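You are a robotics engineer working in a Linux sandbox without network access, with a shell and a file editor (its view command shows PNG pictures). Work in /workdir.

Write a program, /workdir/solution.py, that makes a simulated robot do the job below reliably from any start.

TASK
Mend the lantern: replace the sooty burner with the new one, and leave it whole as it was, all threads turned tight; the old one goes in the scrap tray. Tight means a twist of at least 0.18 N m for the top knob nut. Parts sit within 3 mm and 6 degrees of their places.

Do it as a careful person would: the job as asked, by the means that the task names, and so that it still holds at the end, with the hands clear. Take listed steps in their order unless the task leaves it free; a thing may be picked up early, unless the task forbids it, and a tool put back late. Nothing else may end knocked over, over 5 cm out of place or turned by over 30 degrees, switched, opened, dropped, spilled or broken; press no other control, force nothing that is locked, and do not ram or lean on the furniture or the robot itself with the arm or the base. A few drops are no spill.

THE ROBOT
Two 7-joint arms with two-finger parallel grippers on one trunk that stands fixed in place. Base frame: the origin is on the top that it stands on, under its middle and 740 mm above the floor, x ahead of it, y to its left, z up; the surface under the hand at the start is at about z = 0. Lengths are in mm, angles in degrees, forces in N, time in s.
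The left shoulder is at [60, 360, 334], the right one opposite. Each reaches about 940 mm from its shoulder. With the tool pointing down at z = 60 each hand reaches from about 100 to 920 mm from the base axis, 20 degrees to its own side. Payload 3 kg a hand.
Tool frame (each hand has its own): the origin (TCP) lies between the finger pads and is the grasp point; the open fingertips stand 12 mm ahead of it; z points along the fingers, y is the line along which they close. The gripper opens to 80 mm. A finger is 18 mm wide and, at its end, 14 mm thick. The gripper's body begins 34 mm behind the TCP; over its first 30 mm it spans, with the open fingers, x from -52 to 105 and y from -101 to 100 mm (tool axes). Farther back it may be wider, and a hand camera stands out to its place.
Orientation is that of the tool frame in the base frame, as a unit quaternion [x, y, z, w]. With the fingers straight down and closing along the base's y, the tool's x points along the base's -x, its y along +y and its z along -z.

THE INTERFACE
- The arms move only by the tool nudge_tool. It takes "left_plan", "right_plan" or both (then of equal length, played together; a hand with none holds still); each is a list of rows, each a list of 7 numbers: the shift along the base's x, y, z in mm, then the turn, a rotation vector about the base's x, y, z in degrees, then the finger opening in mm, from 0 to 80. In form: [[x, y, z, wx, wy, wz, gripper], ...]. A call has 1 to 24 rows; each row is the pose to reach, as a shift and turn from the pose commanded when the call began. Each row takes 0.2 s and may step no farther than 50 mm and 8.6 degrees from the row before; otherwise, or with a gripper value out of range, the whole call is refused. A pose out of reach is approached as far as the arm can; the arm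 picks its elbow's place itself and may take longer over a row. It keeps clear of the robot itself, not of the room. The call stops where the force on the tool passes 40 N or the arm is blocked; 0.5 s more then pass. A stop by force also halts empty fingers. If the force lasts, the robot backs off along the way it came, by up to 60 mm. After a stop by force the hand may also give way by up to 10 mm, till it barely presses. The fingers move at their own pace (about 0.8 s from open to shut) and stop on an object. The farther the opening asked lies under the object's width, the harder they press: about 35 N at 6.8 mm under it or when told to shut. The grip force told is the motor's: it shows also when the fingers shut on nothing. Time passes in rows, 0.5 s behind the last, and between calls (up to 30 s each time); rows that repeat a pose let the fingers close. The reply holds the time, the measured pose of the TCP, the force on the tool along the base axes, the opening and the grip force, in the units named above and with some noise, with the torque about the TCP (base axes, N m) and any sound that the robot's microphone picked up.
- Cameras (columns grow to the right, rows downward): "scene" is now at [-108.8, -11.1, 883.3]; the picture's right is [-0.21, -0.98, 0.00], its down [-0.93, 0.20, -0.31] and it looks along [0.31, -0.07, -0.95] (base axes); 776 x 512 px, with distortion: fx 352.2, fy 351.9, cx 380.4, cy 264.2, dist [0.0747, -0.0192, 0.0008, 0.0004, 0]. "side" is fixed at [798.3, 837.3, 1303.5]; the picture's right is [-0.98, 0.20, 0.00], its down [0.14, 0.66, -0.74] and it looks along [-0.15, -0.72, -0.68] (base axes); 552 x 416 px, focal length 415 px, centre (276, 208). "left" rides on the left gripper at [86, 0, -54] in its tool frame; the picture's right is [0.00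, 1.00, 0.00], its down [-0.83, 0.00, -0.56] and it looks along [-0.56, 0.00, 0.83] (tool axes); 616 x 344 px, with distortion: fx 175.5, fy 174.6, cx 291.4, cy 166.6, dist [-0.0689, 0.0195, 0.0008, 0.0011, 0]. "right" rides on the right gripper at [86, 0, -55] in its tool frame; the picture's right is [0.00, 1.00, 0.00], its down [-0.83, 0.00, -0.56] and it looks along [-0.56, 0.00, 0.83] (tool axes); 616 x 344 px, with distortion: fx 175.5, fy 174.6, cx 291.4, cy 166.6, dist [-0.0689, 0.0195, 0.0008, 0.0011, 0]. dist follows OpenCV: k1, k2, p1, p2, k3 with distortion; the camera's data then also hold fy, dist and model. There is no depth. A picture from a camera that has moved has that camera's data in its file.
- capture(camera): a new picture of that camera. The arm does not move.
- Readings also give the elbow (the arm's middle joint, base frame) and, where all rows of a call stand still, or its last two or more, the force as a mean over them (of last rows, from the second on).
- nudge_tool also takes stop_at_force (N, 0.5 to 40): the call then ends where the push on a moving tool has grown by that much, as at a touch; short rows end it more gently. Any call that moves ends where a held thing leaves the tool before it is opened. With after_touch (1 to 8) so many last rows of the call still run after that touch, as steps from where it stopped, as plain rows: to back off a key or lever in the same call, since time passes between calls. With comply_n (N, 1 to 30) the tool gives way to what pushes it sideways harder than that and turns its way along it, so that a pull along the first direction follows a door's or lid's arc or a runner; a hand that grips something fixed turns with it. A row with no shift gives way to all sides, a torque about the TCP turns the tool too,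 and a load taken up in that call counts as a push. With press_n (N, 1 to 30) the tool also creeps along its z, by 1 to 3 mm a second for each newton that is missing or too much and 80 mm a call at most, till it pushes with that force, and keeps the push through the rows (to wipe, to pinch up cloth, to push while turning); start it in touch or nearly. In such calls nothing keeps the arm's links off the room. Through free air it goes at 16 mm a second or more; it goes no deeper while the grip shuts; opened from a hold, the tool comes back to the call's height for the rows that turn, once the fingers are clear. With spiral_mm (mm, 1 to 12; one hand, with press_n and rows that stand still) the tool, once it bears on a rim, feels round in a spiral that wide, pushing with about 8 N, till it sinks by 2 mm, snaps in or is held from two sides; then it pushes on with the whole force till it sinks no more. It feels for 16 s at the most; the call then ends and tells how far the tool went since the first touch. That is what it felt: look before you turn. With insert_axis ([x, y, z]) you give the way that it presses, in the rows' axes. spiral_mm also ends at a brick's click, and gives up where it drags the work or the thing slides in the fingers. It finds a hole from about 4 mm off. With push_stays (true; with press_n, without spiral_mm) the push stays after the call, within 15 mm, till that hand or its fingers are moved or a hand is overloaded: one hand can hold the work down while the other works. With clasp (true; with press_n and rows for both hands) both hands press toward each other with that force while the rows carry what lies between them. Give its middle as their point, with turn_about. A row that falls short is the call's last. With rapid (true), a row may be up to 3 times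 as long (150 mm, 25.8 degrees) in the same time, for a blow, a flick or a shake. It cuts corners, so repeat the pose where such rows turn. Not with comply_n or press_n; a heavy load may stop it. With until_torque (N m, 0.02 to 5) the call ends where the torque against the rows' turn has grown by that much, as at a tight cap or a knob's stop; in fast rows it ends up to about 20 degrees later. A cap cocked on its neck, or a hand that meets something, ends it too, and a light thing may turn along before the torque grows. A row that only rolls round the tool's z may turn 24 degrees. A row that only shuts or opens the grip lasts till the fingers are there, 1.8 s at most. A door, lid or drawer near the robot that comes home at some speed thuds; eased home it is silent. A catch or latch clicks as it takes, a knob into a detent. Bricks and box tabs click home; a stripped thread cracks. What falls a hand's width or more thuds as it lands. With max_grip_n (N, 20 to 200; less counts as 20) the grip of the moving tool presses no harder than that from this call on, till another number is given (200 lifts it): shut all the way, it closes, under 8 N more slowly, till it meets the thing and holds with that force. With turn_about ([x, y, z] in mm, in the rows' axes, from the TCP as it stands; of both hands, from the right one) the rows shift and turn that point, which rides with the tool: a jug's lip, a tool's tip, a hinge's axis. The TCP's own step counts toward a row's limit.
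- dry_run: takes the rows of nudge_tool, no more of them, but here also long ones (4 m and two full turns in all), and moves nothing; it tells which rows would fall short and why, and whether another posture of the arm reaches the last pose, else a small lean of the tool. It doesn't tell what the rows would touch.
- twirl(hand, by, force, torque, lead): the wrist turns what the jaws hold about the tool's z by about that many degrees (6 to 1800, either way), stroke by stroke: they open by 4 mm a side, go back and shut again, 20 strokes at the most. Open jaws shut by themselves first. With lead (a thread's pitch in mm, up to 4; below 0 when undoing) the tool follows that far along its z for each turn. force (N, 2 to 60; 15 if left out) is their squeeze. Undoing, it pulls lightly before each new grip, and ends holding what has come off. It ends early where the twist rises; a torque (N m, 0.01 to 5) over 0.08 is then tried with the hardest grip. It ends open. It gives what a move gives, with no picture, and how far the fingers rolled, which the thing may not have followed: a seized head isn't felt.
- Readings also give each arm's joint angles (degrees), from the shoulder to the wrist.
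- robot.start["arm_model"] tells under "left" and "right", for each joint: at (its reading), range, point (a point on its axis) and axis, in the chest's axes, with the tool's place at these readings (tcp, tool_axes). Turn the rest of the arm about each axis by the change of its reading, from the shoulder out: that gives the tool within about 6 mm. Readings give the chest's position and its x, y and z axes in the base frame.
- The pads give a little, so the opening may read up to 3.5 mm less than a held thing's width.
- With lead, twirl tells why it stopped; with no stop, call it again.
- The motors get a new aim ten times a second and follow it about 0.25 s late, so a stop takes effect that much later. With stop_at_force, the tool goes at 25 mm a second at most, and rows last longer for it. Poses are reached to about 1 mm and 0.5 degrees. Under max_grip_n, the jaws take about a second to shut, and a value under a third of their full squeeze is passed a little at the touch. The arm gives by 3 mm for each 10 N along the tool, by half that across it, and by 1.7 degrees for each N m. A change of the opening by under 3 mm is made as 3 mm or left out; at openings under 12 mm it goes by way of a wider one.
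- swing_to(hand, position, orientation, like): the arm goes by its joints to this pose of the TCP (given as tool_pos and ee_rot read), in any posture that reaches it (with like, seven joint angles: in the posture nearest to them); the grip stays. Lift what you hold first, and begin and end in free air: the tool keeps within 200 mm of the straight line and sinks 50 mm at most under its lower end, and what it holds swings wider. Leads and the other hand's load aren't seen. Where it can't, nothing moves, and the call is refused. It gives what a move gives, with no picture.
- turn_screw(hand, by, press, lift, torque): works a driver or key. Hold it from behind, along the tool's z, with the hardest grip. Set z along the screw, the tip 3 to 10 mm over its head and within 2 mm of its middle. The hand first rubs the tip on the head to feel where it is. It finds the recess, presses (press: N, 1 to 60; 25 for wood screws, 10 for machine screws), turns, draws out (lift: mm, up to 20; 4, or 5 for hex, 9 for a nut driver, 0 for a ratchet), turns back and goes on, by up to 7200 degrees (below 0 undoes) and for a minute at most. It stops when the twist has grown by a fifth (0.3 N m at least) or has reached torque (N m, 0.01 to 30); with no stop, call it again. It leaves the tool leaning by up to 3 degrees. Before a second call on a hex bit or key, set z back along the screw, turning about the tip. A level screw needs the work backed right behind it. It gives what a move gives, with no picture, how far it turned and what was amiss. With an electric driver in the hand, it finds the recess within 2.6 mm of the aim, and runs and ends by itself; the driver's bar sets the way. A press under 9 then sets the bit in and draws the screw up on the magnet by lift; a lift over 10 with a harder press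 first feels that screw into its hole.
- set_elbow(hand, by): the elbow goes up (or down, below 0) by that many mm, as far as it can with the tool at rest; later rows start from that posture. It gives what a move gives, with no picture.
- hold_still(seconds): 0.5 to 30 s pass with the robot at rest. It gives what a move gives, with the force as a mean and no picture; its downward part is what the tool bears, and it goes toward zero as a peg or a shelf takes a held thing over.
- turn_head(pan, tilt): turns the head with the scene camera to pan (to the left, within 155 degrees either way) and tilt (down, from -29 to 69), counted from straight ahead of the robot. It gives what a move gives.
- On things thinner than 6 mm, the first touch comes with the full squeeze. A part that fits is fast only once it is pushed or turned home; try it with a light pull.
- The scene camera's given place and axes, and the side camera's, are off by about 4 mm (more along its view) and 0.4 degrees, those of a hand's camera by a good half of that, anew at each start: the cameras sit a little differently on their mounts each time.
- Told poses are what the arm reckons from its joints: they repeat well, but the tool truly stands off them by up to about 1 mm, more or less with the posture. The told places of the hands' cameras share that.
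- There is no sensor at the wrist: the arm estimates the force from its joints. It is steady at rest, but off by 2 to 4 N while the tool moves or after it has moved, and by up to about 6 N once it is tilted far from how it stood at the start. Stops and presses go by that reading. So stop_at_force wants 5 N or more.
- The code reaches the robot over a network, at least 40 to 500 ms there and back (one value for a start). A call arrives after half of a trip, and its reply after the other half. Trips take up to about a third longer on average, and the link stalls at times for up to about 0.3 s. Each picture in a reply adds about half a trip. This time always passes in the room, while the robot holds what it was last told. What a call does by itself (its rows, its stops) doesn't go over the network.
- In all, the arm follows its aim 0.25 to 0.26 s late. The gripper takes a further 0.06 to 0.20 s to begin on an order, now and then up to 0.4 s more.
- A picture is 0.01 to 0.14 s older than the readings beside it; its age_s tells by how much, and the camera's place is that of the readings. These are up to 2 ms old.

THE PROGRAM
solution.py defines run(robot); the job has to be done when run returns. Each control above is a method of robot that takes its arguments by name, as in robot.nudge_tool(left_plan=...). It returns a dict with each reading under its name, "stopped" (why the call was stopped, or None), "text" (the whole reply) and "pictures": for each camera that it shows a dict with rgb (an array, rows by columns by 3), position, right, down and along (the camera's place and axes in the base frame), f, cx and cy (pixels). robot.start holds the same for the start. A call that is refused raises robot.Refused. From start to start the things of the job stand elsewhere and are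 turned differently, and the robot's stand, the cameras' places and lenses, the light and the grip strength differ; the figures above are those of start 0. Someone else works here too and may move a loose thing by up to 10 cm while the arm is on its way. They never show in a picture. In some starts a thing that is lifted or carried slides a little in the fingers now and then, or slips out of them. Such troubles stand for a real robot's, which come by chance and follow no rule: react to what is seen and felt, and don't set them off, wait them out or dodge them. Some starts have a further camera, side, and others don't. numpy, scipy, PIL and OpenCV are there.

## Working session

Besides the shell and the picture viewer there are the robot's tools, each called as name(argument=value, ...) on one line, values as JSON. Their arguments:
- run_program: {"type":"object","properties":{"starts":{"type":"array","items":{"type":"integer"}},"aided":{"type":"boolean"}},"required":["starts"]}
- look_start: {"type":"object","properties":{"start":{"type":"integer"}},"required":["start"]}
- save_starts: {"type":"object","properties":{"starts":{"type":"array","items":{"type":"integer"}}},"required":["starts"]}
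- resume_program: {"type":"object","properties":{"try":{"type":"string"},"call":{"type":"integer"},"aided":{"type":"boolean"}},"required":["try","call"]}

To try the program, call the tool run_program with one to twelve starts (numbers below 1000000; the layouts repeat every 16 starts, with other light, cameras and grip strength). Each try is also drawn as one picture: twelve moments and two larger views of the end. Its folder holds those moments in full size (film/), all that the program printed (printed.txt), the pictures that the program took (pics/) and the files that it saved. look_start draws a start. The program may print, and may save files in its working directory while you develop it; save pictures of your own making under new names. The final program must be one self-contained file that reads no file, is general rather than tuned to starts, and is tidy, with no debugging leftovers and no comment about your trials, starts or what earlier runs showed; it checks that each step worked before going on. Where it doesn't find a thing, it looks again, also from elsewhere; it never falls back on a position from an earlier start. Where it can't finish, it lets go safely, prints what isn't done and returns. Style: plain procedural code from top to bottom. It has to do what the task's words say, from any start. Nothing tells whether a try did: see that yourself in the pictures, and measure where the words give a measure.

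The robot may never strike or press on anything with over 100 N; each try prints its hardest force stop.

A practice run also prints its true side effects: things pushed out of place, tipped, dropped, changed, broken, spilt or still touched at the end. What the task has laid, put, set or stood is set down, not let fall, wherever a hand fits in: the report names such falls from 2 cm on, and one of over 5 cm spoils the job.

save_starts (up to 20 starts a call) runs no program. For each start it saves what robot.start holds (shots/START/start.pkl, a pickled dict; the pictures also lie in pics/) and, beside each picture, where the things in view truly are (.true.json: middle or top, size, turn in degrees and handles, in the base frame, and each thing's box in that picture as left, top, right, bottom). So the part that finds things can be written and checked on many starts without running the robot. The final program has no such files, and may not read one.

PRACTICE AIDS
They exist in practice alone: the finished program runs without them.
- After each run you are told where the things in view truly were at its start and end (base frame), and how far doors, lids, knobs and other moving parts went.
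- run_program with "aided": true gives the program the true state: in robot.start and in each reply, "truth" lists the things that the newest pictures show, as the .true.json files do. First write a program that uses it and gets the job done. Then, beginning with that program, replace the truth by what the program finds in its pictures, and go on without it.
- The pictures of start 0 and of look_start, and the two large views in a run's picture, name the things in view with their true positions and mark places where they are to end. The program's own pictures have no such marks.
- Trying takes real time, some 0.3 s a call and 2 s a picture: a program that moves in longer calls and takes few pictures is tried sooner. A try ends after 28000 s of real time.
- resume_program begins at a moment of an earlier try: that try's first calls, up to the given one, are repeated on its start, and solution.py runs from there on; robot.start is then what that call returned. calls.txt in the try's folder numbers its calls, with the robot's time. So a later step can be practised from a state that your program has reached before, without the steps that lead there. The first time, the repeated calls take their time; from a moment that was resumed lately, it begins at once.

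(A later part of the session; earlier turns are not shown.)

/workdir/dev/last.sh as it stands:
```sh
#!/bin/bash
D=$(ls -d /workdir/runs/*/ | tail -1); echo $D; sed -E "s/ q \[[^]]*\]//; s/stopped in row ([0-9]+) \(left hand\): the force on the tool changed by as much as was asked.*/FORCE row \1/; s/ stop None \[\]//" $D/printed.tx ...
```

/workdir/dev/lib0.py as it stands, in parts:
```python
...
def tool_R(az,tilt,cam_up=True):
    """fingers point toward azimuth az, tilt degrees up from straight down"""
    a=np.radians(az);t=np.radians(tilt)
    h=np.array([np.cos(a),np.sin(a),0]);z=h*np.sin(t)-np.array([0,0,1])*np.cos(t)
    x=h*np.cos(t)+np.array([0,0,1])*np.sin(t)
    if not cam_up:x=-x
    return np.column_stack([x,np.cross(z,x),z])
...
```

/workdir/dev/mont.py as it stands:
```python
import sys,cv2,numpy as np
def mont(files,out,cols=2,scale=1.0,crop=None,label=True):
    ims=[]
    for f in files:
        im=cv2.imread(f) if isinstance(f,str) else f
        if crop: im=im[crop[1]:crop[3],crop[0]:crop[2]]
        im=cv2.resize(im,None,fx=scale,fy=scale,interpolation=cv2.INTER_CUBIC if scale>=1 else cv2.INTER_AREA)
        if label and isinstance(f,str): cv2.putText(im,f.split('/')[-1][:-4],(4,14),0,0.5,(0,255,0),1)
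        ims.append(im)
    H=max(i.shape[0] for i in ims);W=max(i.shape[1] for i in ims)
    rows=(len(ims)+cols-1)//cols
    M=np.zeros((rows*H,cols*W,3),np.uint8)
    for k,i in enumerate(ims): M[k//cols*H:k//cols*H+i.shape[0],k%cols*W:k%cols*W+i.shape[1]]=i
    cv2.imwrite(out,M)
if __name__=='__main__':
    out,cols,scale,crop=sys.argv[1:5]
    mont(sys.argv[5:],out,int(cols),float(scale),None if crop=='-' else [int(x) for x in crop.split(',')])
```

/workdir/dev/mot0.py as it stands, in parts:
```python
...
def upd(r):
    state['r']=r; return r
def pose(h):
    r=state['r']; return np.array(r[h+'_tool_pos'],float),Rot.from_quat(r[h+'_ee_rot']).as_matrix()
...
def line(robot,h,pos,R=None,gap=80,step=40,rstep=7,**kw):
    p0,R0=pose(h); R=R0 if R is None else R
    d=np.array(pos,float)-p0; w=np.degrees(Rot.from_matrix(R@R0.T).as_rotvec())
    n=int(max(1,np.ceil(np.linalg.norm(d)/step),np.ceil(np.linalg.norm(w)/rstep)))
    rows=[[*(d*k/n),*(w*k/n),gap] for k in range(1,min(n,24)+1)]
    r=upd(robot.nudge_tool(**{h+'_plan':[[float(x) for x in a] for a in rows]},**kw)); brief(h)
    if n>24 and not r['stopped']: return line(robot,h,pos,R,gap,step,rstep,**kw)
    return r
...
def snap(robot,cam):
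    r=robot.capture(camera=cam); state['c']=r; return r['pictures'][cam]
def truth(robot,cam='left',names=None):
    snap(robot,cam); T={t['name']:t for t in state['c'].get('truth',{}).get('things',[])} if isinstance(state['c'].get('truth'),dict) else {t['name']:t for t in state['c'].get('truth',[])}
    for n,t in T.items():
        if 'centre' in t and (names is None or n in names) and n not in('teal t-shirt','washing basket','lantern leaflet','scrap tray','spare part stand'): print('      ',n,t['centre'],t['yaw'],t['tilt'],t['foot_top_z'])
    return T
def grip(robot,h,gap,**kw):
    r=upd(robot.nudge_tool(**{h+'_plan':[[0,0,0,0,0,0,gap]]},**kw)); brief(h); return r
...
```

```bash
cd /workdir; dev/last.sh 200 | grep -v "^   >>.*joints allow" | cut -c1-200; ls runs/011_start1/pics | head -50; tail -5 runs/011_start1/calls.txt
```

```text
/workdir/runs/011_start1/
   t 122.1 left [175.0, -110.2, 229.7] F [1.5, 1.5, 0.9] T [-0.09, 0.02, -0.42] gap 80.0 0.1
   t 123.5 left [165.9, -170.9, 214.5] F [0.6, 0.8, 1.3] T [0.08, -0.06, -0.26] gap 70.1 0.1
   t 124.8 left [164.0, -170.9, 169.3] F [2.6, 2.0, 2.2] T [-0.06, 0.14, -0.42] gap 70.1 0.1
   t 126.6 left [164.9, -170.4, 169.4] F [3.1, 1.8, 1.3] T [-0.15, 0.17, -0.46] gap 49.0 24.1
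       hire lantern tank [164.0, -171.0, 99.0] -124.0 0 [0.0, 198.0]
       slotted chimney [165.0, -171.0, 161.0] -124.0 0 [149.0, 172.0]
   t 128.0 left [164.1, -171.2, 224.3] F [1.1, -0.1, 0.3] T [0.02, 0.02, -0.45] gap 49.0 23.9
       hire lantern tank [164.0, -171.0, 99.0] -124.0 0 [0.0, 198.0]
       slotted chimney [164.0, -172.0, 215.0] -124.0 0 [204.0, 227.0]
OFFSET 0
   t 129.0 left [165.7, -171.0, 221.6] F [0.7, 0.8, 0.2] T [0.04, -0.08, -0.27] gap 49.0 24.7
   t 131.7 left [164.8, -170.5, 191.9] F [0.6, 0.4, 0.1] T [-0.05, -0.07, -0.21] gap 49.0 24.3
       hire lantern tank [164.0, -171.0, 99.0] -124.0 0 [0.0, 198.0]
       slotted chimney [165.0, -171.0, 183.0] -124.0 0 [172.0, 195.0]
   t 132.9 left [164.7, -169.6, 223.9] F [0.8, -1.2, 0.0] T [0.03, -0.01, -0.51] gap 49.0 23.8
OFFSET 1
   t 133.7 left [166.0, -170.9, 222.4] F [0.0, -1.2, 0.5] T [0.0, 0.03, -0.34] gap 49.0 24.4
   t 135.1 left [165.9, -171.5, 216.3] F [1.2, -0.1, 0.6] T [0.01, -0.06, -0.47] gap 49.0 24.0 stop FORCE row 4
       hire lantern tank [164.0, -171.0, 99.0] -124.0 0 [0.0, 198.0]
       slotted chimney [166.0, -172.0, 208.0] -125.0 0 [196.0, 219.0]
   t 140.1 left [165.7, -170.7, 190.3] F [1.3, -0.5, 1.6] T [0.13, 0.14, -0.44] gap 49.0 23.9 stop stopped in row 2 (left hand): it sank and bears again, or is held from two sides; the commanded pose 
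       hire lantern tank [164.0, -172.0, 99.0] -124.0 0 [0.0, 198.0]
       slotted chimney [166.0, -171.0, 182.0] -125.0 0 [170.0, 193.0]
   t 141.4 left [165.7, -169.9, 224.0] F [2.2, 1.2, 2.5] T [0.06, 0.01, -0.62] gap 49.0 24.4
OFFSET -1.5
   t 142.2 left [163.4, -171.6, 221.7] F [1.2, 1.6, 1.0] T [-0.07, 0.02, -0.39] gap 49.0 24.5
   t 144.8 left [163.4, -170.6, 198.7] F [1.3, 0.5, -0.1] T [-0.06, 0.04, -0.46] gap 49.0 23.8 stop FORCE row 10
       hire lantern tank [164.0, -172.0, 99.0] -124.0 0 [0.0, 198.0]
       slotted chimney [164.0, -171.0, 190.0] -125.0 0 [178.0, 201.0]
   t 150.2 left [164.2, -170.5, 169.2] F [1.1, 0.6, 2.1] T [-0.02, 0.08, -0.27] gap 49.0 23.8 stop stopped in row 2 (left hand): it sank and bears again, or is held from two sides; the commanded pose 
       hire lantern tank [164.0, -172.0, 99.0] -124.0 0 [0.0, 198.0]
       slotted chimney [164.0, -171.0, 161.0] -125.0 0 [149.0, 172.0]
   t 151.7 left [164.3, -170.1, 224.4] F [1.9, 0.7, 2.0] T [0.02, 0.11, -0.54] gap 49.0 24.3
OFFSET 2
   t 152.6 left [166.8, -170.5, 221.4] F [1.3, 1.9, 1.8] T [-0.07, 0.1, -0.42] gap 49.0 23.8
   t 155.2 left [167.2, -172.0, 199.1] F [0.0, -0.4, 3.6] T [0.19, 0.02, -0.25] gap 49.0 23.5 stop FORCE row 10
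       hire lantern tank [164.0, -172.0, 99.0] -124.0 0 [0.0, 198.0]
       slotted chimney [167.0, -173.0, 191.0] -125.0 0 [179.0, 202.0]
   t 161.8 left [165.4, -170.1, 169.1] F [2.2, 1.2, 1.7] T [0.0, 0.05, -0.39] gap 49.0 24.3 stop stopped in row 2 (left hand): it sank and bears again, or is held from two sides; the commanded pose is
       hire lantern tank [164.0, -172.0, 99.0] -124.0 0 [0.0, 198.0]
       slotted chimney [166.0, -171.0, 161.0] -125.0 0 [149.0, 172.0]
   t 163.2 left [165.5, -169.5, 224.2] F [1.8, -0.8, 1.5] T [0.09, 0.13, -0.6] gap 49.0 23.7
OFFSET 3
   t 164.1 left [167.5, -171.6, 221.8] F [2.0, 1.3, 1.4] T [-0.09, 0.2, -0.43] gap 49.0 23.4
   t 166.6 left [168.6, -170.6, 199.1] F [0.8, 1.4, 1.6] T [-0.09, 0.06, -0.17] gap 49.0 23.7 stop FORCE row 10
       hire lantern tank [164.0, -172.0, 99.0] -124.0 0 [0.0, 198.0]
       slotted chimney [169.0, -171.0, 191.0] -125.0 0 [179.0, 202.0]
   t 171.4 left [165.7, -170.0, 189.8] F [0.6, 0.6, 1.1] T [-0.14, 0.15, -0.24] gap 49.0 23.9 stop stopped in row 2 (left hand): it sank and bears again, or is held from two sides; the commanded pose 
       hire lantern tank [164.0, -172.0, 99.0] -124.0 0 [0.0, 198.0]
       slotted chimney [166.0, -171.0, 182.0] -125.0 0 [170.0, 193.0]
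   t 172.6 left [165.4, -169.7, 223.9] F [1.7, 0.2, 0.9] T [-0.01, 0.05, -0.5] gap 49.0 23.9
077_left.json
077_left.png
082_left.json
082_left.png
084_left.json
084_left.png
086_left.json
086_left.png
088_left.json
088_left.png
092_left.json
092_left.png
096_left.json
096_left.png
099_left.json
099_left.png
103_left.json
103_left.png
106_left.json
106_left.png
110_left.json
110_left.png
113_left.json
113_left.png
117_left.json
117_left.png
120_left.json
120_left.png
93 166.6 s nudge_tool
94 166.8 s capture
95 171.4 s nudge_tool
96 171.5 s capture
97 172.6 s nudge_tool
```

```bash
cd /workdir; python3 dev/mont.py pics/m.png 2 1.3 - runs/011_start1/pics/077_left.png runs/011_start1/pics/082_left.png runs/011_start1/pics/086_left.png runs/011_start1/pics/088_left.png
```

```text
(no output)
```

View /workdir/pics/m.png

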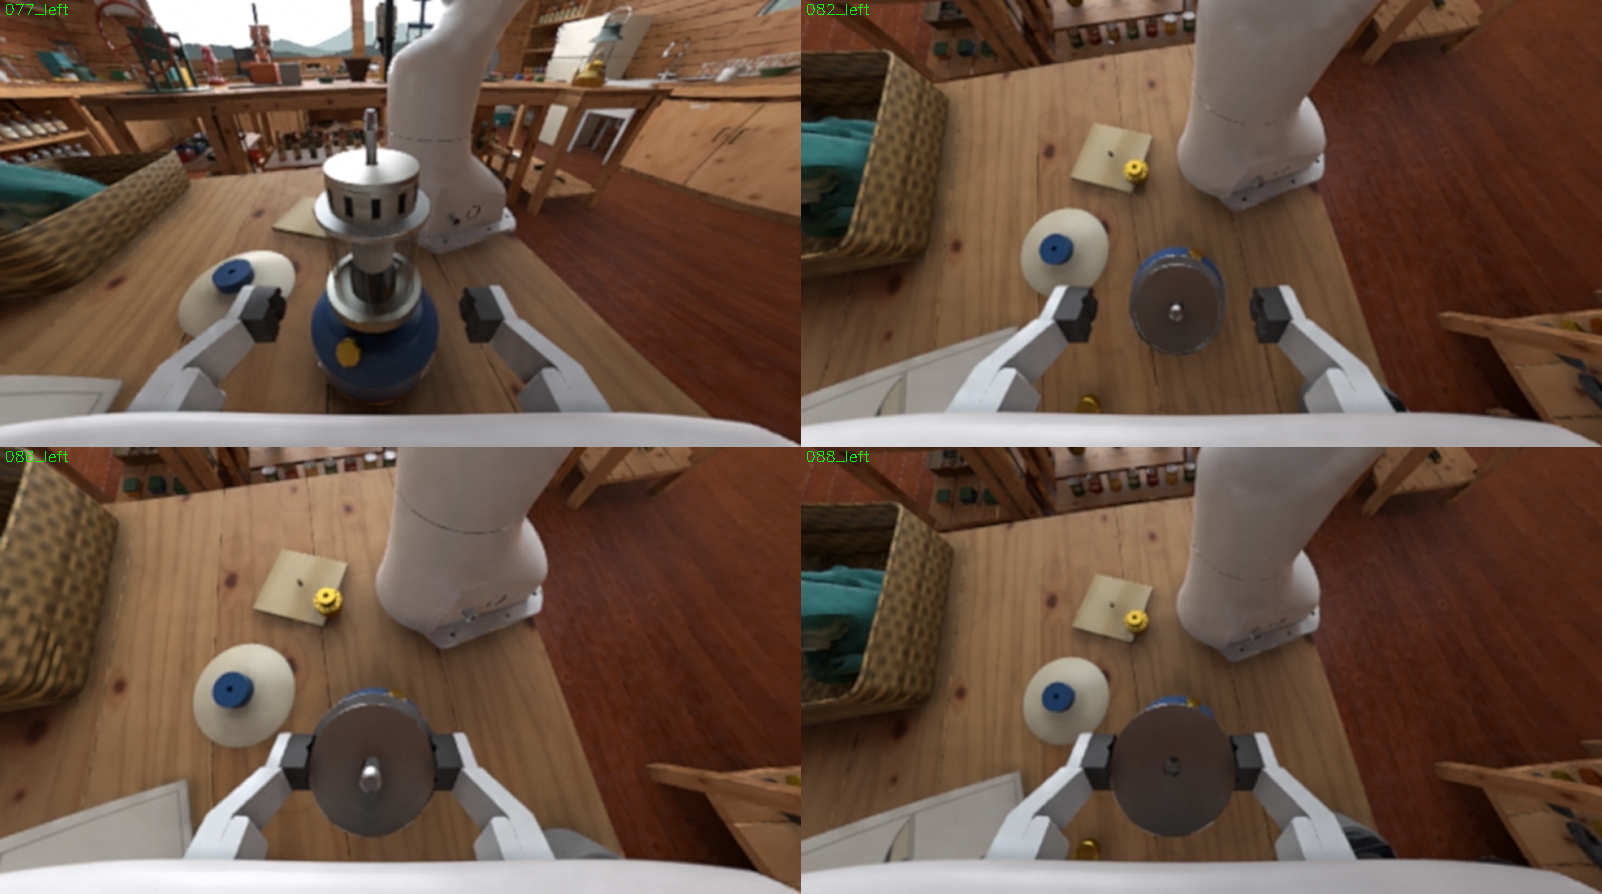

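View /workdir/runs/011_start1/film.png

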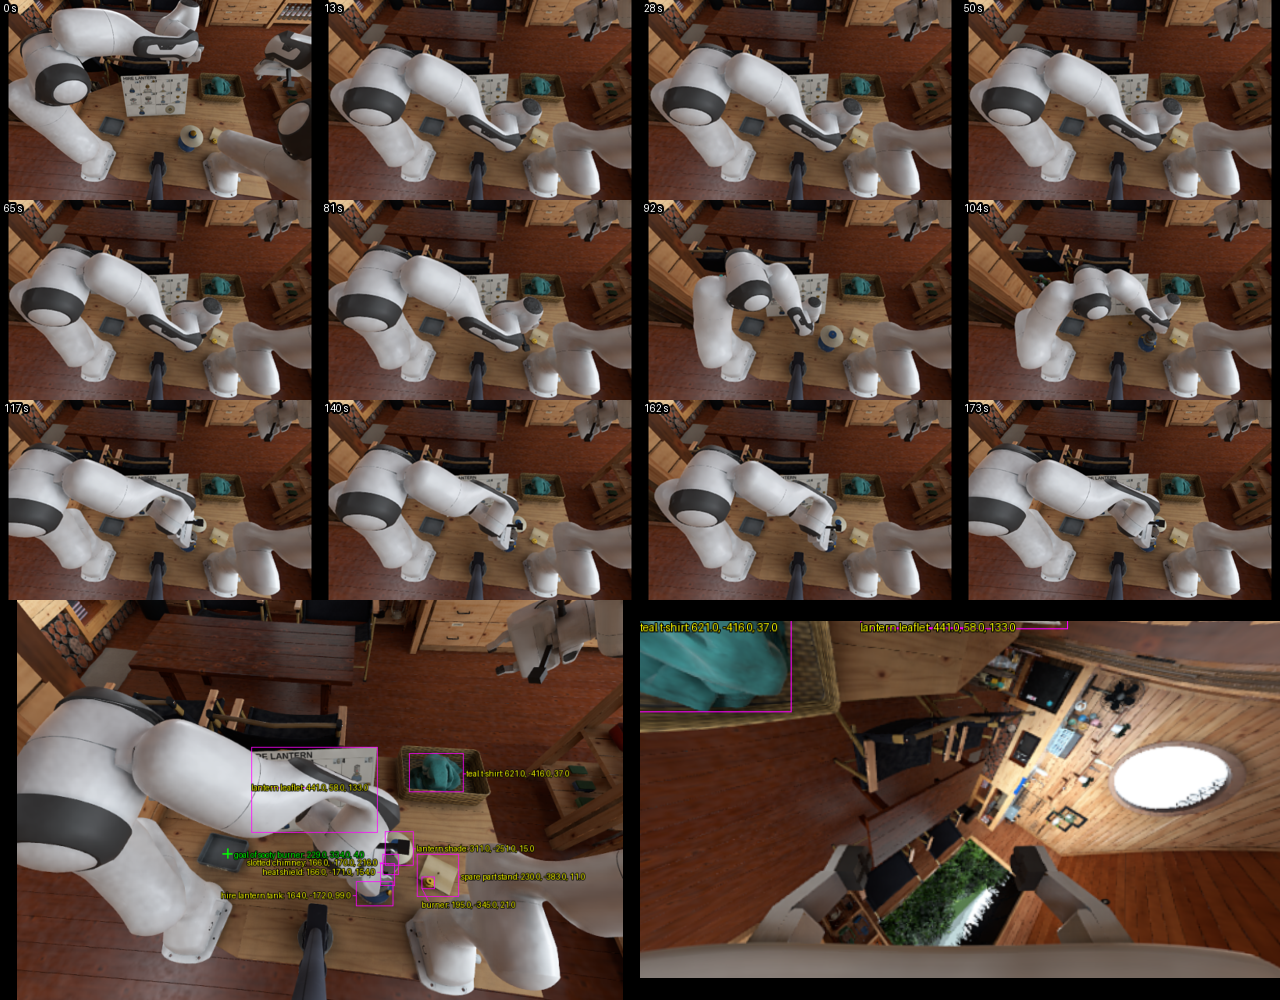

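```bash
cd /workdir
cat > dev/e3.py <<'E'
def run(robot):
    upd(robot.hold_still(seconds=0.5))
    L=np.array([165,-171,0]); up=lambda z:np.array([0,0,z]); T=tool_R(-100,50); N=['slotted chimney','hire lantern tank','heat shield','glass globe','gauze mantle','sooty burner']
    def put(S,z,op=70):
        S=np.array([*S,0.]); p,_=pose('left')
        line(robot,'left',S+up(p[2]),gap=0); snap(robot,'left')
        line(robot,'left',S+up(z+8),gap=0)
        line(robot,'left',S+up(z-4),gap=0,step=3,stop_at_force=6); truth(robot)
        grip(robot,'left',op); snap(robot,'left'); line(robot,'left',S+up(z+50),gap=op); snap(robot,'left')
        line(robot,'left',S+up(235),gap=op); snap(robot,'left')
    put((200,-10),20)
    line(robot,'left',L+[10,60,215],T,gap=70); snap(robot,'left')
    line(robot,'left',L+up(200),T,gap=50); snap(robot,'left')
    line(robot,'left',L+up(165),T,gap=50); snap(robot,'left')
    grip(robot,'left',0,max_grip_n=20); truth(robot,names=N)
    line(robot,'left',L+up(232),gap=0,step=20); truth(robot,names=N)
    put((200,70),20)
    line(robot,'left',L+[10,60,215],T,gap=80); snap(robot,'left')
    line(robot,'left',L+up(180),T,gap=80); snap(robot,'left')
    line(robot,'left',L+up(138),T,gap=80); snap(robot,'left')
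    grip(robot,'left',0,max_grip_n=20); truth(robot,names=N)
    line(robot,'left',L+up(275),gap=0,step=20); truth(robot,names=N)
    put((200,150),63,80)
    line(robot,'left',L+[10,60,215],T,gap=80); snap(robot,'left')
    line(robot,'left',L+[10,60,130],tool_R(-100,75),gap=80); snap(robot,'left')
    line(robot,'left',L+[7,40,100],tool_R(-100,90),gap=80); truth(robot)
E
cat dev/lib0.py dev/mot0.py dev/e3.py > solution.py
```

```text
(no output)
```

resume_program(try="011_start1", call=97, aided=true)

```text
start 1: the program crashed; ended at 1240 s after 1033 calls; force stops 0; side effects: lp glass is still touched; pressed on wall north with the arm or base; picture: runs/012_start1/film.png
truly, at the start (base frame, mm): hire lantern tank middle [164.0, -171.0, 99.0], turned -125.0 degrees; burner middle [195.0, -345.0, 21.0], turned -171.0 degrees; lantern shade middle [165.0, -170.0, 175.0], turned -125.0 degrees; top knob nut middle [165.0, -170.0, 200.0], turned -125.0 degrees; sooty burner middle [165.0, -170.0, 87.0], turned -125.0 degrees; scrap tray top [229.0, 334.0, 4.0], turned -98.0 degrees; lantern leaflet middle [440.0, 58.0, 133.0], turned -82.0 degrees; teal t-shirt middle [621.0, -416.0, 37.0], its own corners (two of the hem, then the upper outer ends) [[542.0, -420.0, 6.0], [614.0, -412.0, 6.0], [670.0, -514.0, 6.0], [566.0, -339.0, 6.0]], the middle of its top edge [705.0, -438.0, 10.0], 21% lying open; washing basket middle [618.0, -425.0, 40.0], turned -90.0 degrees; spare part stand middle [230.0, -383.0, 11.0], turned -115.0 degrees
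truly, at the end (base frame, mm): hire lantern tank middle [164.0, -172.0, 99.0], turned -124.0 degrees; burner middle [195.0, -345.0, 21.0], turned -171.0 degrees; gauze mantle middle [166.0, -171.0, 117.0], turned -124.0 degrees; lantern globe middle [194.0, 84.0, 155.0], turned -124.0 degrees; heat shield middle [201.0, 70.0, 9.0], turned -124.0 degrees; slotted chimney middle [200.0, -10.0, 12.0], turned -125.0 degrees; lantern shade middle [311.0, -251.0, 15.0], turned -124.0 degrees; top knob nut middle [290.0, -60.0, 11.0], turned -180.0 degrees; sooty burner middle [166.0, -171.0, 87.0], turned -124.0 degrees; scrap tray top [229.0, 334.0, 4.0], turned -98.0 degrees; lantern leaflet middle [441.0, 58.0, 133.0], turned -81.0 degrees; scrap tray middle [229.0, 334.0, 15.0], turned -98.0 degrees; teal t-shirt middle [621.0, -416.0, 37.0], its own corners (two of the hem, then the upper outer ends) [[542.0, -420.0, 6.0], [614.0, -412.0, 6.0], [670.0, -514.0, 6.0], [566.0, -339.0, 6.0]], the middle of its top edge [705.0, -438.0, 10.0], 21% lying open
le>
  File "solution.py", line 109, in run
    put((200,150),63,80)
    ~~~^^^^^^^^^^^^^^^^^
  File "solution.py", line 94, in put
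    line(robot,'left',S+up(z-4),gap=0,step=3,stop_at_force=6); truth(robot)
    ~~~~^^^^^^^^^^^^^^^^^^^^^^^^^^^^^^^^^^^^^^^^^^^^^^^^^^^^^
  File "solution.py", line 60, in line
    if n>24 and not r['stopped']: return line(robot,h,pos,R,gap,step,rstep,**kw)
                                         ~~~~^^^^^^^^^^^^^^^^^^^^^^^^^^^^^^^^^^^
  File "solution.py", line 60, in line
    if n>24 and not r['stopped']: return line(robot,h,pos,R,gap,step,rstep,**kw)
                                         ~~~~^^^^^^^^^^^^^^^^^^^^^^^^^^^^^^^^^^^
  File "solution.py", line 60, in line
    if n>24 and not r['stopped']: return line(robot,h,pos,R,gap,step,rstep,**kw)
                                         ~~~~^^^^^^^^^^^^^^^^^^^^^^^^^^^^^^^^^^^
  [Previous line repeated 984 more times]
  File "solution.py", line 59, in line
    r=upd(robot.nudge_tool(**{h+'_plan':[[float(x) for x in a] for a in rows]},**kw)); brief(h)
          ~~~~~~~~~~~~~~~~^^^^^^^^^^^^^^^^^^^^^^^^^^^^^^^^^^^^^^^^^^^^^^^^^^^^^^^^^^
    ~~~~~~~~~^^^^^^^^^^^^^^^^^^^^^^^^^^^^^^^^^^^^^^^^^^^^^^^^^^^^^^^^^^^^^^^^^^^^^^^^^^^^^^^^^^^^
    for chunk in iterable:
                 ^^^^^^^^
    yield from _iterencode_dict(o, _current_indent_level)
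    yield from chunks
    yield from chunks
    yield from chunks
    yield buf + _floatstr(value)
                ~~~~~~~~~^^^^^^^
RecursionError: maximum recursion depth exceeded
```

```bash
cd /workdir; head -70 runs/012_start1/printed.txt | cut -c1-420 | grep -v "^       " | tail -22; ls runs/012_start1/pics/*.png | wc -l; head -135 runs/012_start1/calls.txt | tail -3
```

```text
   t 203.2 left [200.2, 70.0, 20.6] F [1.6, -0.1, 1.3] T [-0.04, 0.09, -0.31] gap 70.4 0.1 q [-8.3, 31.9, 47.6, 159.4, 132.2, 31.4, -23.3] stop None []
   t 204.4 left [200.0, 70.9, 70.0] F [1.9, 1.1, 0.4] T [-0.17, 0.02, -0.6] gap 70.4 0.1 q [-20.6, 16.6, 66.9, 165.7, 127.9, 32.8, -5.6] stop None []
   t 208.2 left [206.6, 75.0, 202.5] F [3.3, 0.6, -1.3] T [-0.31, 0.08, -0.28] gap 70.4 0.1 q [109.8, -49.9, -52.3, 173.6, 99.7, -7.0, 32.0] stop stopped in row 5 (left hand): the arm was blocked (forearm on something outside); the commanded pose is now the measured one []
   t 210.1 left [174.8, -111.5, 215.1] F [1.1, 0.3, 2.1] T [0.04, 0.16, -0.44] gap 80.0 0.1 q [116.8, -5.4, -39.1, 146.7, 122.0, 17.1, 39.3] stop None []
   t 211.4 left [164.3, -170.6, 180.2] F [1.2, 0.2, 1.2] T [0.03, 0.15, -0.35] gap 80.0 0.1 q [116.3, 10.3, -36.6, 137.5, 128.1, 24.6, 41.5] stop None []
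   t 212.6 left [165.7, -171.1, 138.1] F [-0.1, 0.2, 3.6] T [0.04, -0.15, -0.25] gap 80.0 0.1 q [118.1, 18.0, -39.2, 137.1, 133.4, 31.4, 38.2] stop None []
   t 214.7 left [165.8, -171.3, 137.7] F [0.8, -1.5, 3.0] T [0.1, -0.1, -0.33] gap 57.4 19.3 q [118.1, 18.1, -39.1, 137.0, 133.3, 31.3, 38.3] stop None []
   t 216.9 left [164.7, -170.8, 275.6] F [0.3, 0.2, -0.8] T [-0.04, 0.06, -0.29] gap 57.7 20.0 q [117.9, -4.5, -35.0, 138.6, 106.8, 11.7, 59.6] stop None []
   t 220.7 left [186.7, 30.0, 273.8] F [1.5, 0.7, 0.5] T [0.02, 0.07, -0.36] gap 57.7 20.3 q [124.0, -56.8, -49.0, 164.0, 111.6, -20.5, 30.3] stop stopped in row 8 (left hand): the arm was blocked (forearm on something outside); the commanded pose is now the measured one []
   t 222.1 left [192.8, 84.6, 182.3] F [-0.1, 2.2, 0.4] T [-0.15, -0.11, -0.17] gap 57.7 19.7 q [107.5, -45.2, -55.7, 172.6, 117.3, 0.2, 11.3] stop None ["left hand out of reach, approached as far as the arm can: row 3 (row 3: the arm would meet the robot's body; short by 12.0 mm and 0.0 degrees)"]
   t 223.1 left [192.9, 84.1, 182.6] F [-0.1, 2.2, 0.2] T [-0.16, -0.09, -0.17] gap 57.7 20.2 q [107.7, -45.2, -55.7, 172.5, 117.3, 0.2, 11.4] stop None ["left hand out of reach, approached as far as the arm can: row 2 (row 2: the arm would meet the robot's body; short by 6.0 mm and 0.0 degrees)"]
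   t 224.2 left [192.9, 84.1, 182.6] F [-0.1, 2.2, 0.2] T [-0.15, -0.12, -0.18] gap 57.7 19.8 q [107.7, -45.2, -55.7, 172.5, 117.3, 0.2, 11.4] stop None ["left hand out of reach, approached as far as the arm can: row 2 (row 2: the arm would meet the robot's body; short by 6.0 mm and 0.0 degrees)"]
   t 225.2 left [192.9, 84.1, 182.6] F [-0.1, 2.2, 0.3] T [-0.15, -0.09, -0.17] gap 57.7 20.2 q [107.7, -45.2, -55.7, 172.5, 117.3, 0.2, 11.4] stop None ["left hand out of reach, approached as far as the arm can: row 2 (row 2: the arm would meet the robot's body; short by 6.0 mm and 0.0 degrees)"]
   t 226.3 left [192.9, 84.1, 182.6] F [-0.1, 2.1, 0.3] T [-0.14, -0.1, -0.17] gap 57.7 20.2 q [107.7, -45.2, -55.7, 172.5, 117.3, 0.2, 11.4] stop None ["left hand out of reach, approached as far as the arm can: row 2 (row 2: the arm would meet the robot's body; short by 6.0 mm and 0.0 degrees)"]
   t 227.3 left [192.9, 84.1, 182.6] F [0.0, 2.1, 0.3] T [-0.14, -0.1, -0.18] gap 57.7 19.9 q [107.7, -45.2, -55.7, 172.5, 117.3, 0.2, 11.4] stop None ["left hand out of reach, approached as far as the arm can: row 2 (row 2: the arm would meet the robot's body; short by 6.0 mm and 0.0 degrees)"]
   t 228.3 left [192.9, 84.1, 182.6] F [0.0, 2.1, 0.2] T [-0.15, -0.09, -0.17] gap 57.7 20.1 q [107.7, -45.2, -55.7, 172.5, 117.3, 0.2, 11.4] stop None ["left hand out of reach, approached as far as the arm can: row 2 (row 2: the arm would meet the robot's body; short by 6.0 mm and 0.0 degrees)"]
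   t 229.4 left [192.9, 84.1, 182.6] F [0.0, 2.0, 0.2] T [-0.14, -0.1, -0.18] gap 57.7 20.5 q [107.7, -45.2, -55.7, 172.5, 117.3, 0.2, 11.4] stop None ["left hand out of reach, approached as far as the arm can: row 2 (row 2: the arm would meet the robot's body; short by 6.0 mm and 0.0 degrees)"]
   t 230.4 left [192.9, 84.1, 182.6] F [0.0, 2.1, 0.2] T [-0.14, -0.1, -0.18] gap 57.7 20.1 q [107.7, -45.2, -55.7, 172.5, 117.3, 0.2, 11.4] stop None ["left hand out of reach, approached as far as the arm can: row 2 (row 2: the arm would meet the robot's body; short by 6.0 mm and 0.0 degrees)"]
   t 231.4 left [192.9, 84.1, 182.6] F [0.0, 2.0, 0.1] T [-0.16, -0.09, -0.18] gap 57.7 20.4 q [107.7, -45.2, -55.7, 172.5, 117.3, 0.2, 11.4] stop None ["left hand out of reach, approached as far as the arm can: row 2 (row 2: the arm would meet the robot's body; short by 6.0 mm and 0.0 degrees)"]
   t 232.4 left [192.9, 84.1, 182.6] F [0.0, 2.1, 0.2] T [-0.15, -0.1, -0.17] gap 57.7 20.3 q [107.7, -45.2, -55.7, 172.5, 117.3, 0.2, 11.4] stop None ["left hand out of reach, approached as far as the arm can: row 2 (row 2: the arm would meet the robot's body; short by 6.0 mm and 0.0 degrees)"]
   t 233.4 left [192.9, 84.1, 182.6] F [0.0, 2.0, 0.2] T [-0.14, -0.1, -0.18] gap 57.7 20.8 q [107.7, -45.2, -55.7, 172.5, 117.3, 0.2, 11.4] stop None ["left hand out of reach, approached as far as the arm can: row 2 (row 2: the arm would meet the robot's body; short by 6.0 mm and 0.0 degrees)"]
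   t 234.5 left [192.9, 84.1, 182.6] F [0.0, 2.0, 0.2] T [-0.15, -0.08, -0.17] gap 57.7 20.2 q [107.7, -45.2, -55.7, 172.5, 117.3, 0.2, 11.4] stop None ["left hand out of reach, approached as far as the arm can: row 2 (row 2: the arm would meet the robot's body; short by 6.0 mm and 0.0 degrees)"]
21
133 211.4 s nudge_tool
134 211.5 s capture
135 212.6 s nudge_tool
```

View /workdir/runs/012_start1/film.png

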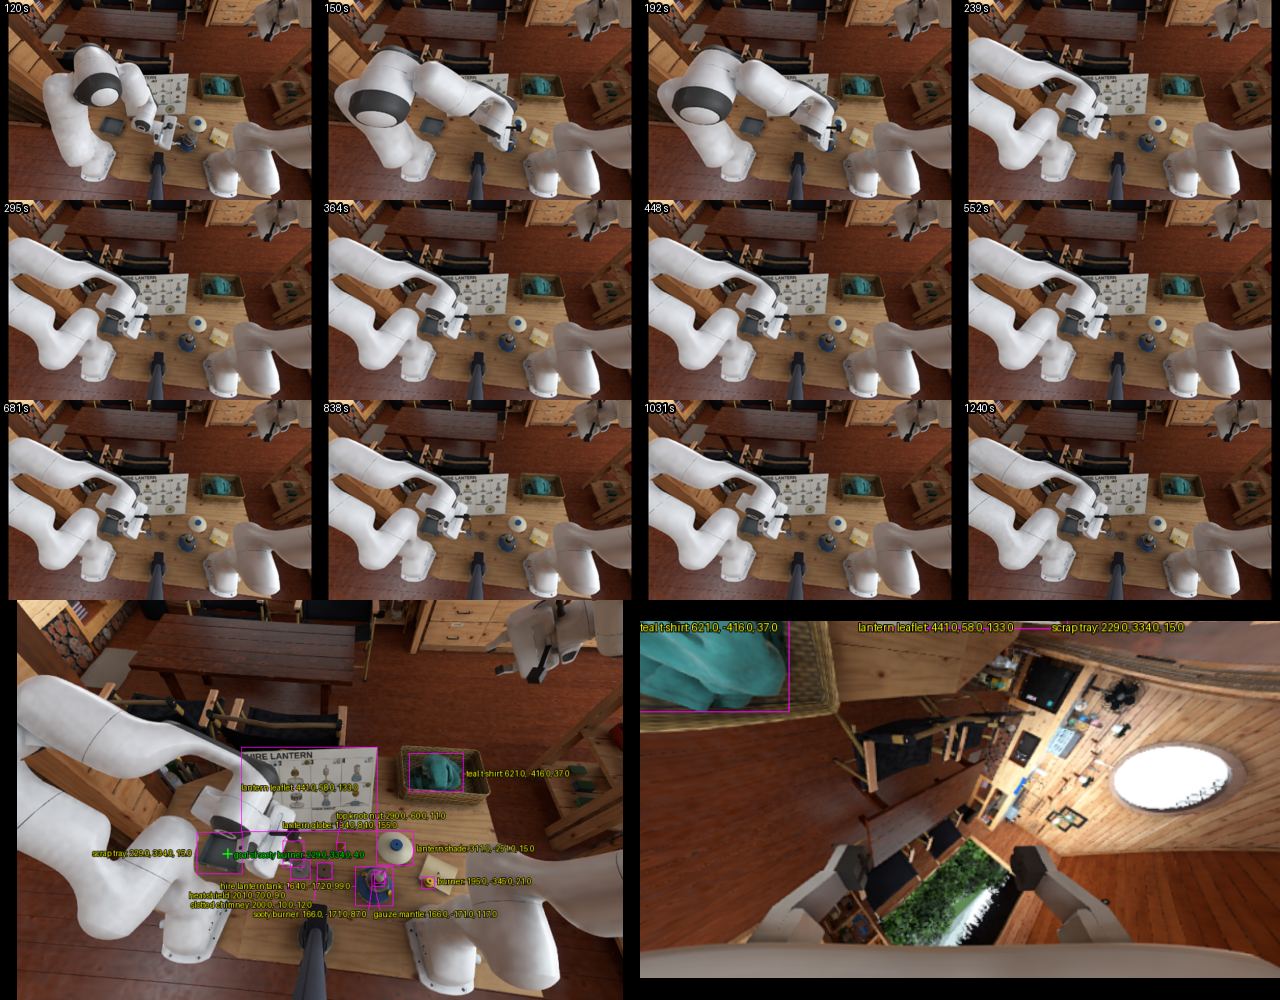

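```bash
cd /workdir
head -60 runs/012_start1/printed.txt | sed -E "s/ q \[[^]]*\]//" | cut -c1-170 | head -48; ls runs/012_start1/pics/*.png | tr '\n' ' ' | sed 's#runs/012_start1/pics/##g'; sed -n 133,142p runs/012_start1/calls.txt; P=(runs/012_start1/pics/*.png); python3 dev/mont.py pics/m.png 4 1.3 140,40,450,330 ${P[@]:1:20}
```

```text
   t 176.2 left [200.7, -11.2, 224.8] F [-0.3, 0.0, 0.1] T [-0.1, -0.03, -0.22] gap 49.0 23.5 stop None []
   t 178.7 left [199.6, -9.4, 27.5] F [1.7, -0.7, 1.1] T [0.04, 0.03, -0.33] gap 49.0 23.8 stop None []
   t 180.3 left [199.6, -9.5, 20.0] F [0.9, 0.0, 2.6] T [0.11, 0.02, -0.24] gap 49.0 23.4 stop stopped in row 4 (left hand): the force on the tool changed by as much as w
       hire lantern tank [164.0, -172.0, 99.0] -124.0 0 [0.0, 198.0]
       burner [195.0, -345.0, 21.0] -171.0 0 [9.0, 33.0]
       lantern globe [166.0, -171.0, 110.0] -124.0 0 [75.0, 145.0]
       heat shield [166.0, -171.0, 154.0] -125.0 0 [145.0, 162.0]
       slotted chimney [200.0, -10.0, 12.0] -125.0 0 [0.0, 23.0]
       lantern shade [311.0, -251.0, 15.0] -124.0 0 [0.0, 30.0]
       top knob nut [290.0, -60.0, 11.0] -180.0 0 [0.0, 21.0]
       sooty burner [166.0, -171.0, 87.0] -124.0 0 [75.0, 99.0]
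   t 181.5 left [199.6, -9.5, 19.9] F [0.9, -0.1, 2.3] T [0.12, 0.0, -0.24] gap 70.1 0.1 stop None []
   t 182.7 left [199.6, -9.9, 70.1] F [0.1, 1.9, 3.1] T [0.1, -0.07, -0.29] gap 70.1 0.1 stop None []
   t 184.7 left [200.0, -9.3, 234.8] F [1.5, 0.7, 0.7] T [-0.03, 0.11, -0.55] gap 70.1 0.1 stop None []
   t 186.8 left [176.0, -110.9, 214.7] F [0.8, 1.3, 1.0] T [-0.22, 0.18, -0.27] gap 70.1 0.1 stop None []
   t 188.2 left [164.7, -171.4, 199.6] F [-0.2, 1.4, 2.7] T [0.03, 0.08, -0.32] gap 50.2 0.0 stop None []
   t 189.2 left [165.4, -171.3, 165.8] F [0.9, 2.2, 1.0] T [-0.04, 0.07, -0.32] gap 50.2 0.1 stop None []
   t 192.4 left [165.4, -171.2, 165.9] F [1.2, 2.0, 1.5] T [-0.02, 0.08, -0.33] gap 22.0 19.0 stop None []
       hire lantern tank [164.0, -172.0, 99.0] -124.0 0 [0.0, 198.0]
       heat shield [166.0, -171.0, 154.0] -124.0 0 [145.0, 162.0]
       slotted chimney [200.0, -10.0, 12.0] -125.0 0 [0.0, 23.0]
       sooty burner [166.0, -171.0, 87.0] -124.0 0 [75.0, 99.0]
   t 194.1 left [164.1, -170.9, 231.9] F [2.3, 1.8, 1.4] T [-0.05, 0.06, -0.53] gap 22.0 19.3 stop None []
       hire lantern tank [164.0, -172.0, 99.0] -124.0 0 [0.0, 198.0]
       heat shield [164.0, -171.0, 220.0] -124.0 0 [211.0, 228.0]
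       slotted chimney [200.0, -10.0, 12.0] -125.0 0 [0.0, 23.0]
       sooty burner [166.0, -171.0, 87.0] -124.0 0 [75.0, 99.0]
   t 198.1 left [199.3, 55.8, 232.0] F [1.3, -0.6, 1.0] T [0.04, 0.01, -0.41] gap 22.0 19.9 stop stopped in row 7 (left hand): the arm was blocked (forearm on something o
   t 200.3 left [200.1, 69.7, 27.9] F [0.5, 1.1, 1.4] T [-0.05, 0.04, -0.21] gap 22.0 20.0 stop None []
   t 201.8 left [200.2, 70.0, 20.6] F [1.5, -0.1, 0.9] T [-0.05, 0.08, -0.32] gap 22.0 19.7 stop stopped in row 4 (left hand): the force on the tool changed by as much as
       hire lantern tank [164.0, -172.0, 99.0] -124.0 0 [0.0, 198.0]
       burner [195.0, -345.0, 21.0] -171.0 0 [9.0, 33.0]
       lantern globe [166.0, -171.0, 110.0] -124.0 0 [75.0, 145.0]
       heat shield [201.0, 70.0, 9.0] -124.0 0 [0.0, 18.0]
       slotted chimney [200.0, -10.0, 12.0] -125.0 0 [0.0, 23.0]
       lantern shade [311.0, -251.0, 15.0] -124.0 0 [0.0, 30.0]
       top knob nut [290.0, -60.0, 11.0] -180.0 0 [0.0, 21.0]
       sooty burner [166.0, -171.0, 87.0] -124.0 0 [75.0, 99.0]
   t 203.2 left [200.2, 70.0, 20.6] F [1.6, -0.1, 1.3] T [-0.04, 0.09, -0.31] gap 70.4 0.1 stop None []
   t 204.4 left [200.0, 70.9, 70.0] F [1.9, 1.1, 0.4] T [-0.17, 0.02, -0.6] gap 70.4 0.1 stop None []
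   t 208.2 left [206.6, 75.0, 202.5] F [3.3, 0.6, -1.3] T [-0.31, 0.08, -0.28] gap 70.4 0.1 stop stopped in row 5 (left hand): the arm was blocked (forearm on something o
   t 210.1 left [174.8, -111.5, 215.1] F [1.1, 0.3, 2.1] T [0.04, 0.16, -0.44] gap 80.0 0.1 stop None []
   t 211.4 left [164.3, -170.6, 180.2] F [1.2, 0.2, 1.2] T [0.03, 0.15, -0.35] gap 80.0 0.1 stop None []
   t 212.6 left [165.7, -171.1, 138.1] F [-0.1, 0.2, 3.6] T [0.04, -0.15, -0.25] gap 80.0 0.1 stop None []
   t 214.7 left [165.8, -171.3, 137.7] F [0.8, -1.5, 3.0] T [0.1, -0.1, -0.33] gap 57.4 19.3 stop None []
       hire lantern tank [164.0, -172.0, 99.0] -124.0 0 [0.0, 198.0]
       gauze mantle [166.0, -171.0, 117.0] -124.0 0 [99.0, 135.0]
       heat shield [201.0, 70.0, 9.0] -124.0 0 [0.0, 17.0]
126_left.png 129_left.png 132_left.png 134_left.png 136_left.png 138_left.png 140_left.png 142_left.png 145_left.png 147_left.png 149_left.png 152_left.png 155_left.png 157_left.png 159_left.png 161_left.png 163_left.png 165_left.png 168_left.png 170_left.png 172_left.png 133 211.4 s nudge_tool
134 211.5 s capture
135 212.6 s nudge_tool
136 212.7 s capture
137 214.7 s nudge_tool
138 214.8 s capture
139 216.9 s nudge_tool
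140 217.1 s capture
141 220.7 s nudge_tool
142 220.8 s capture
```

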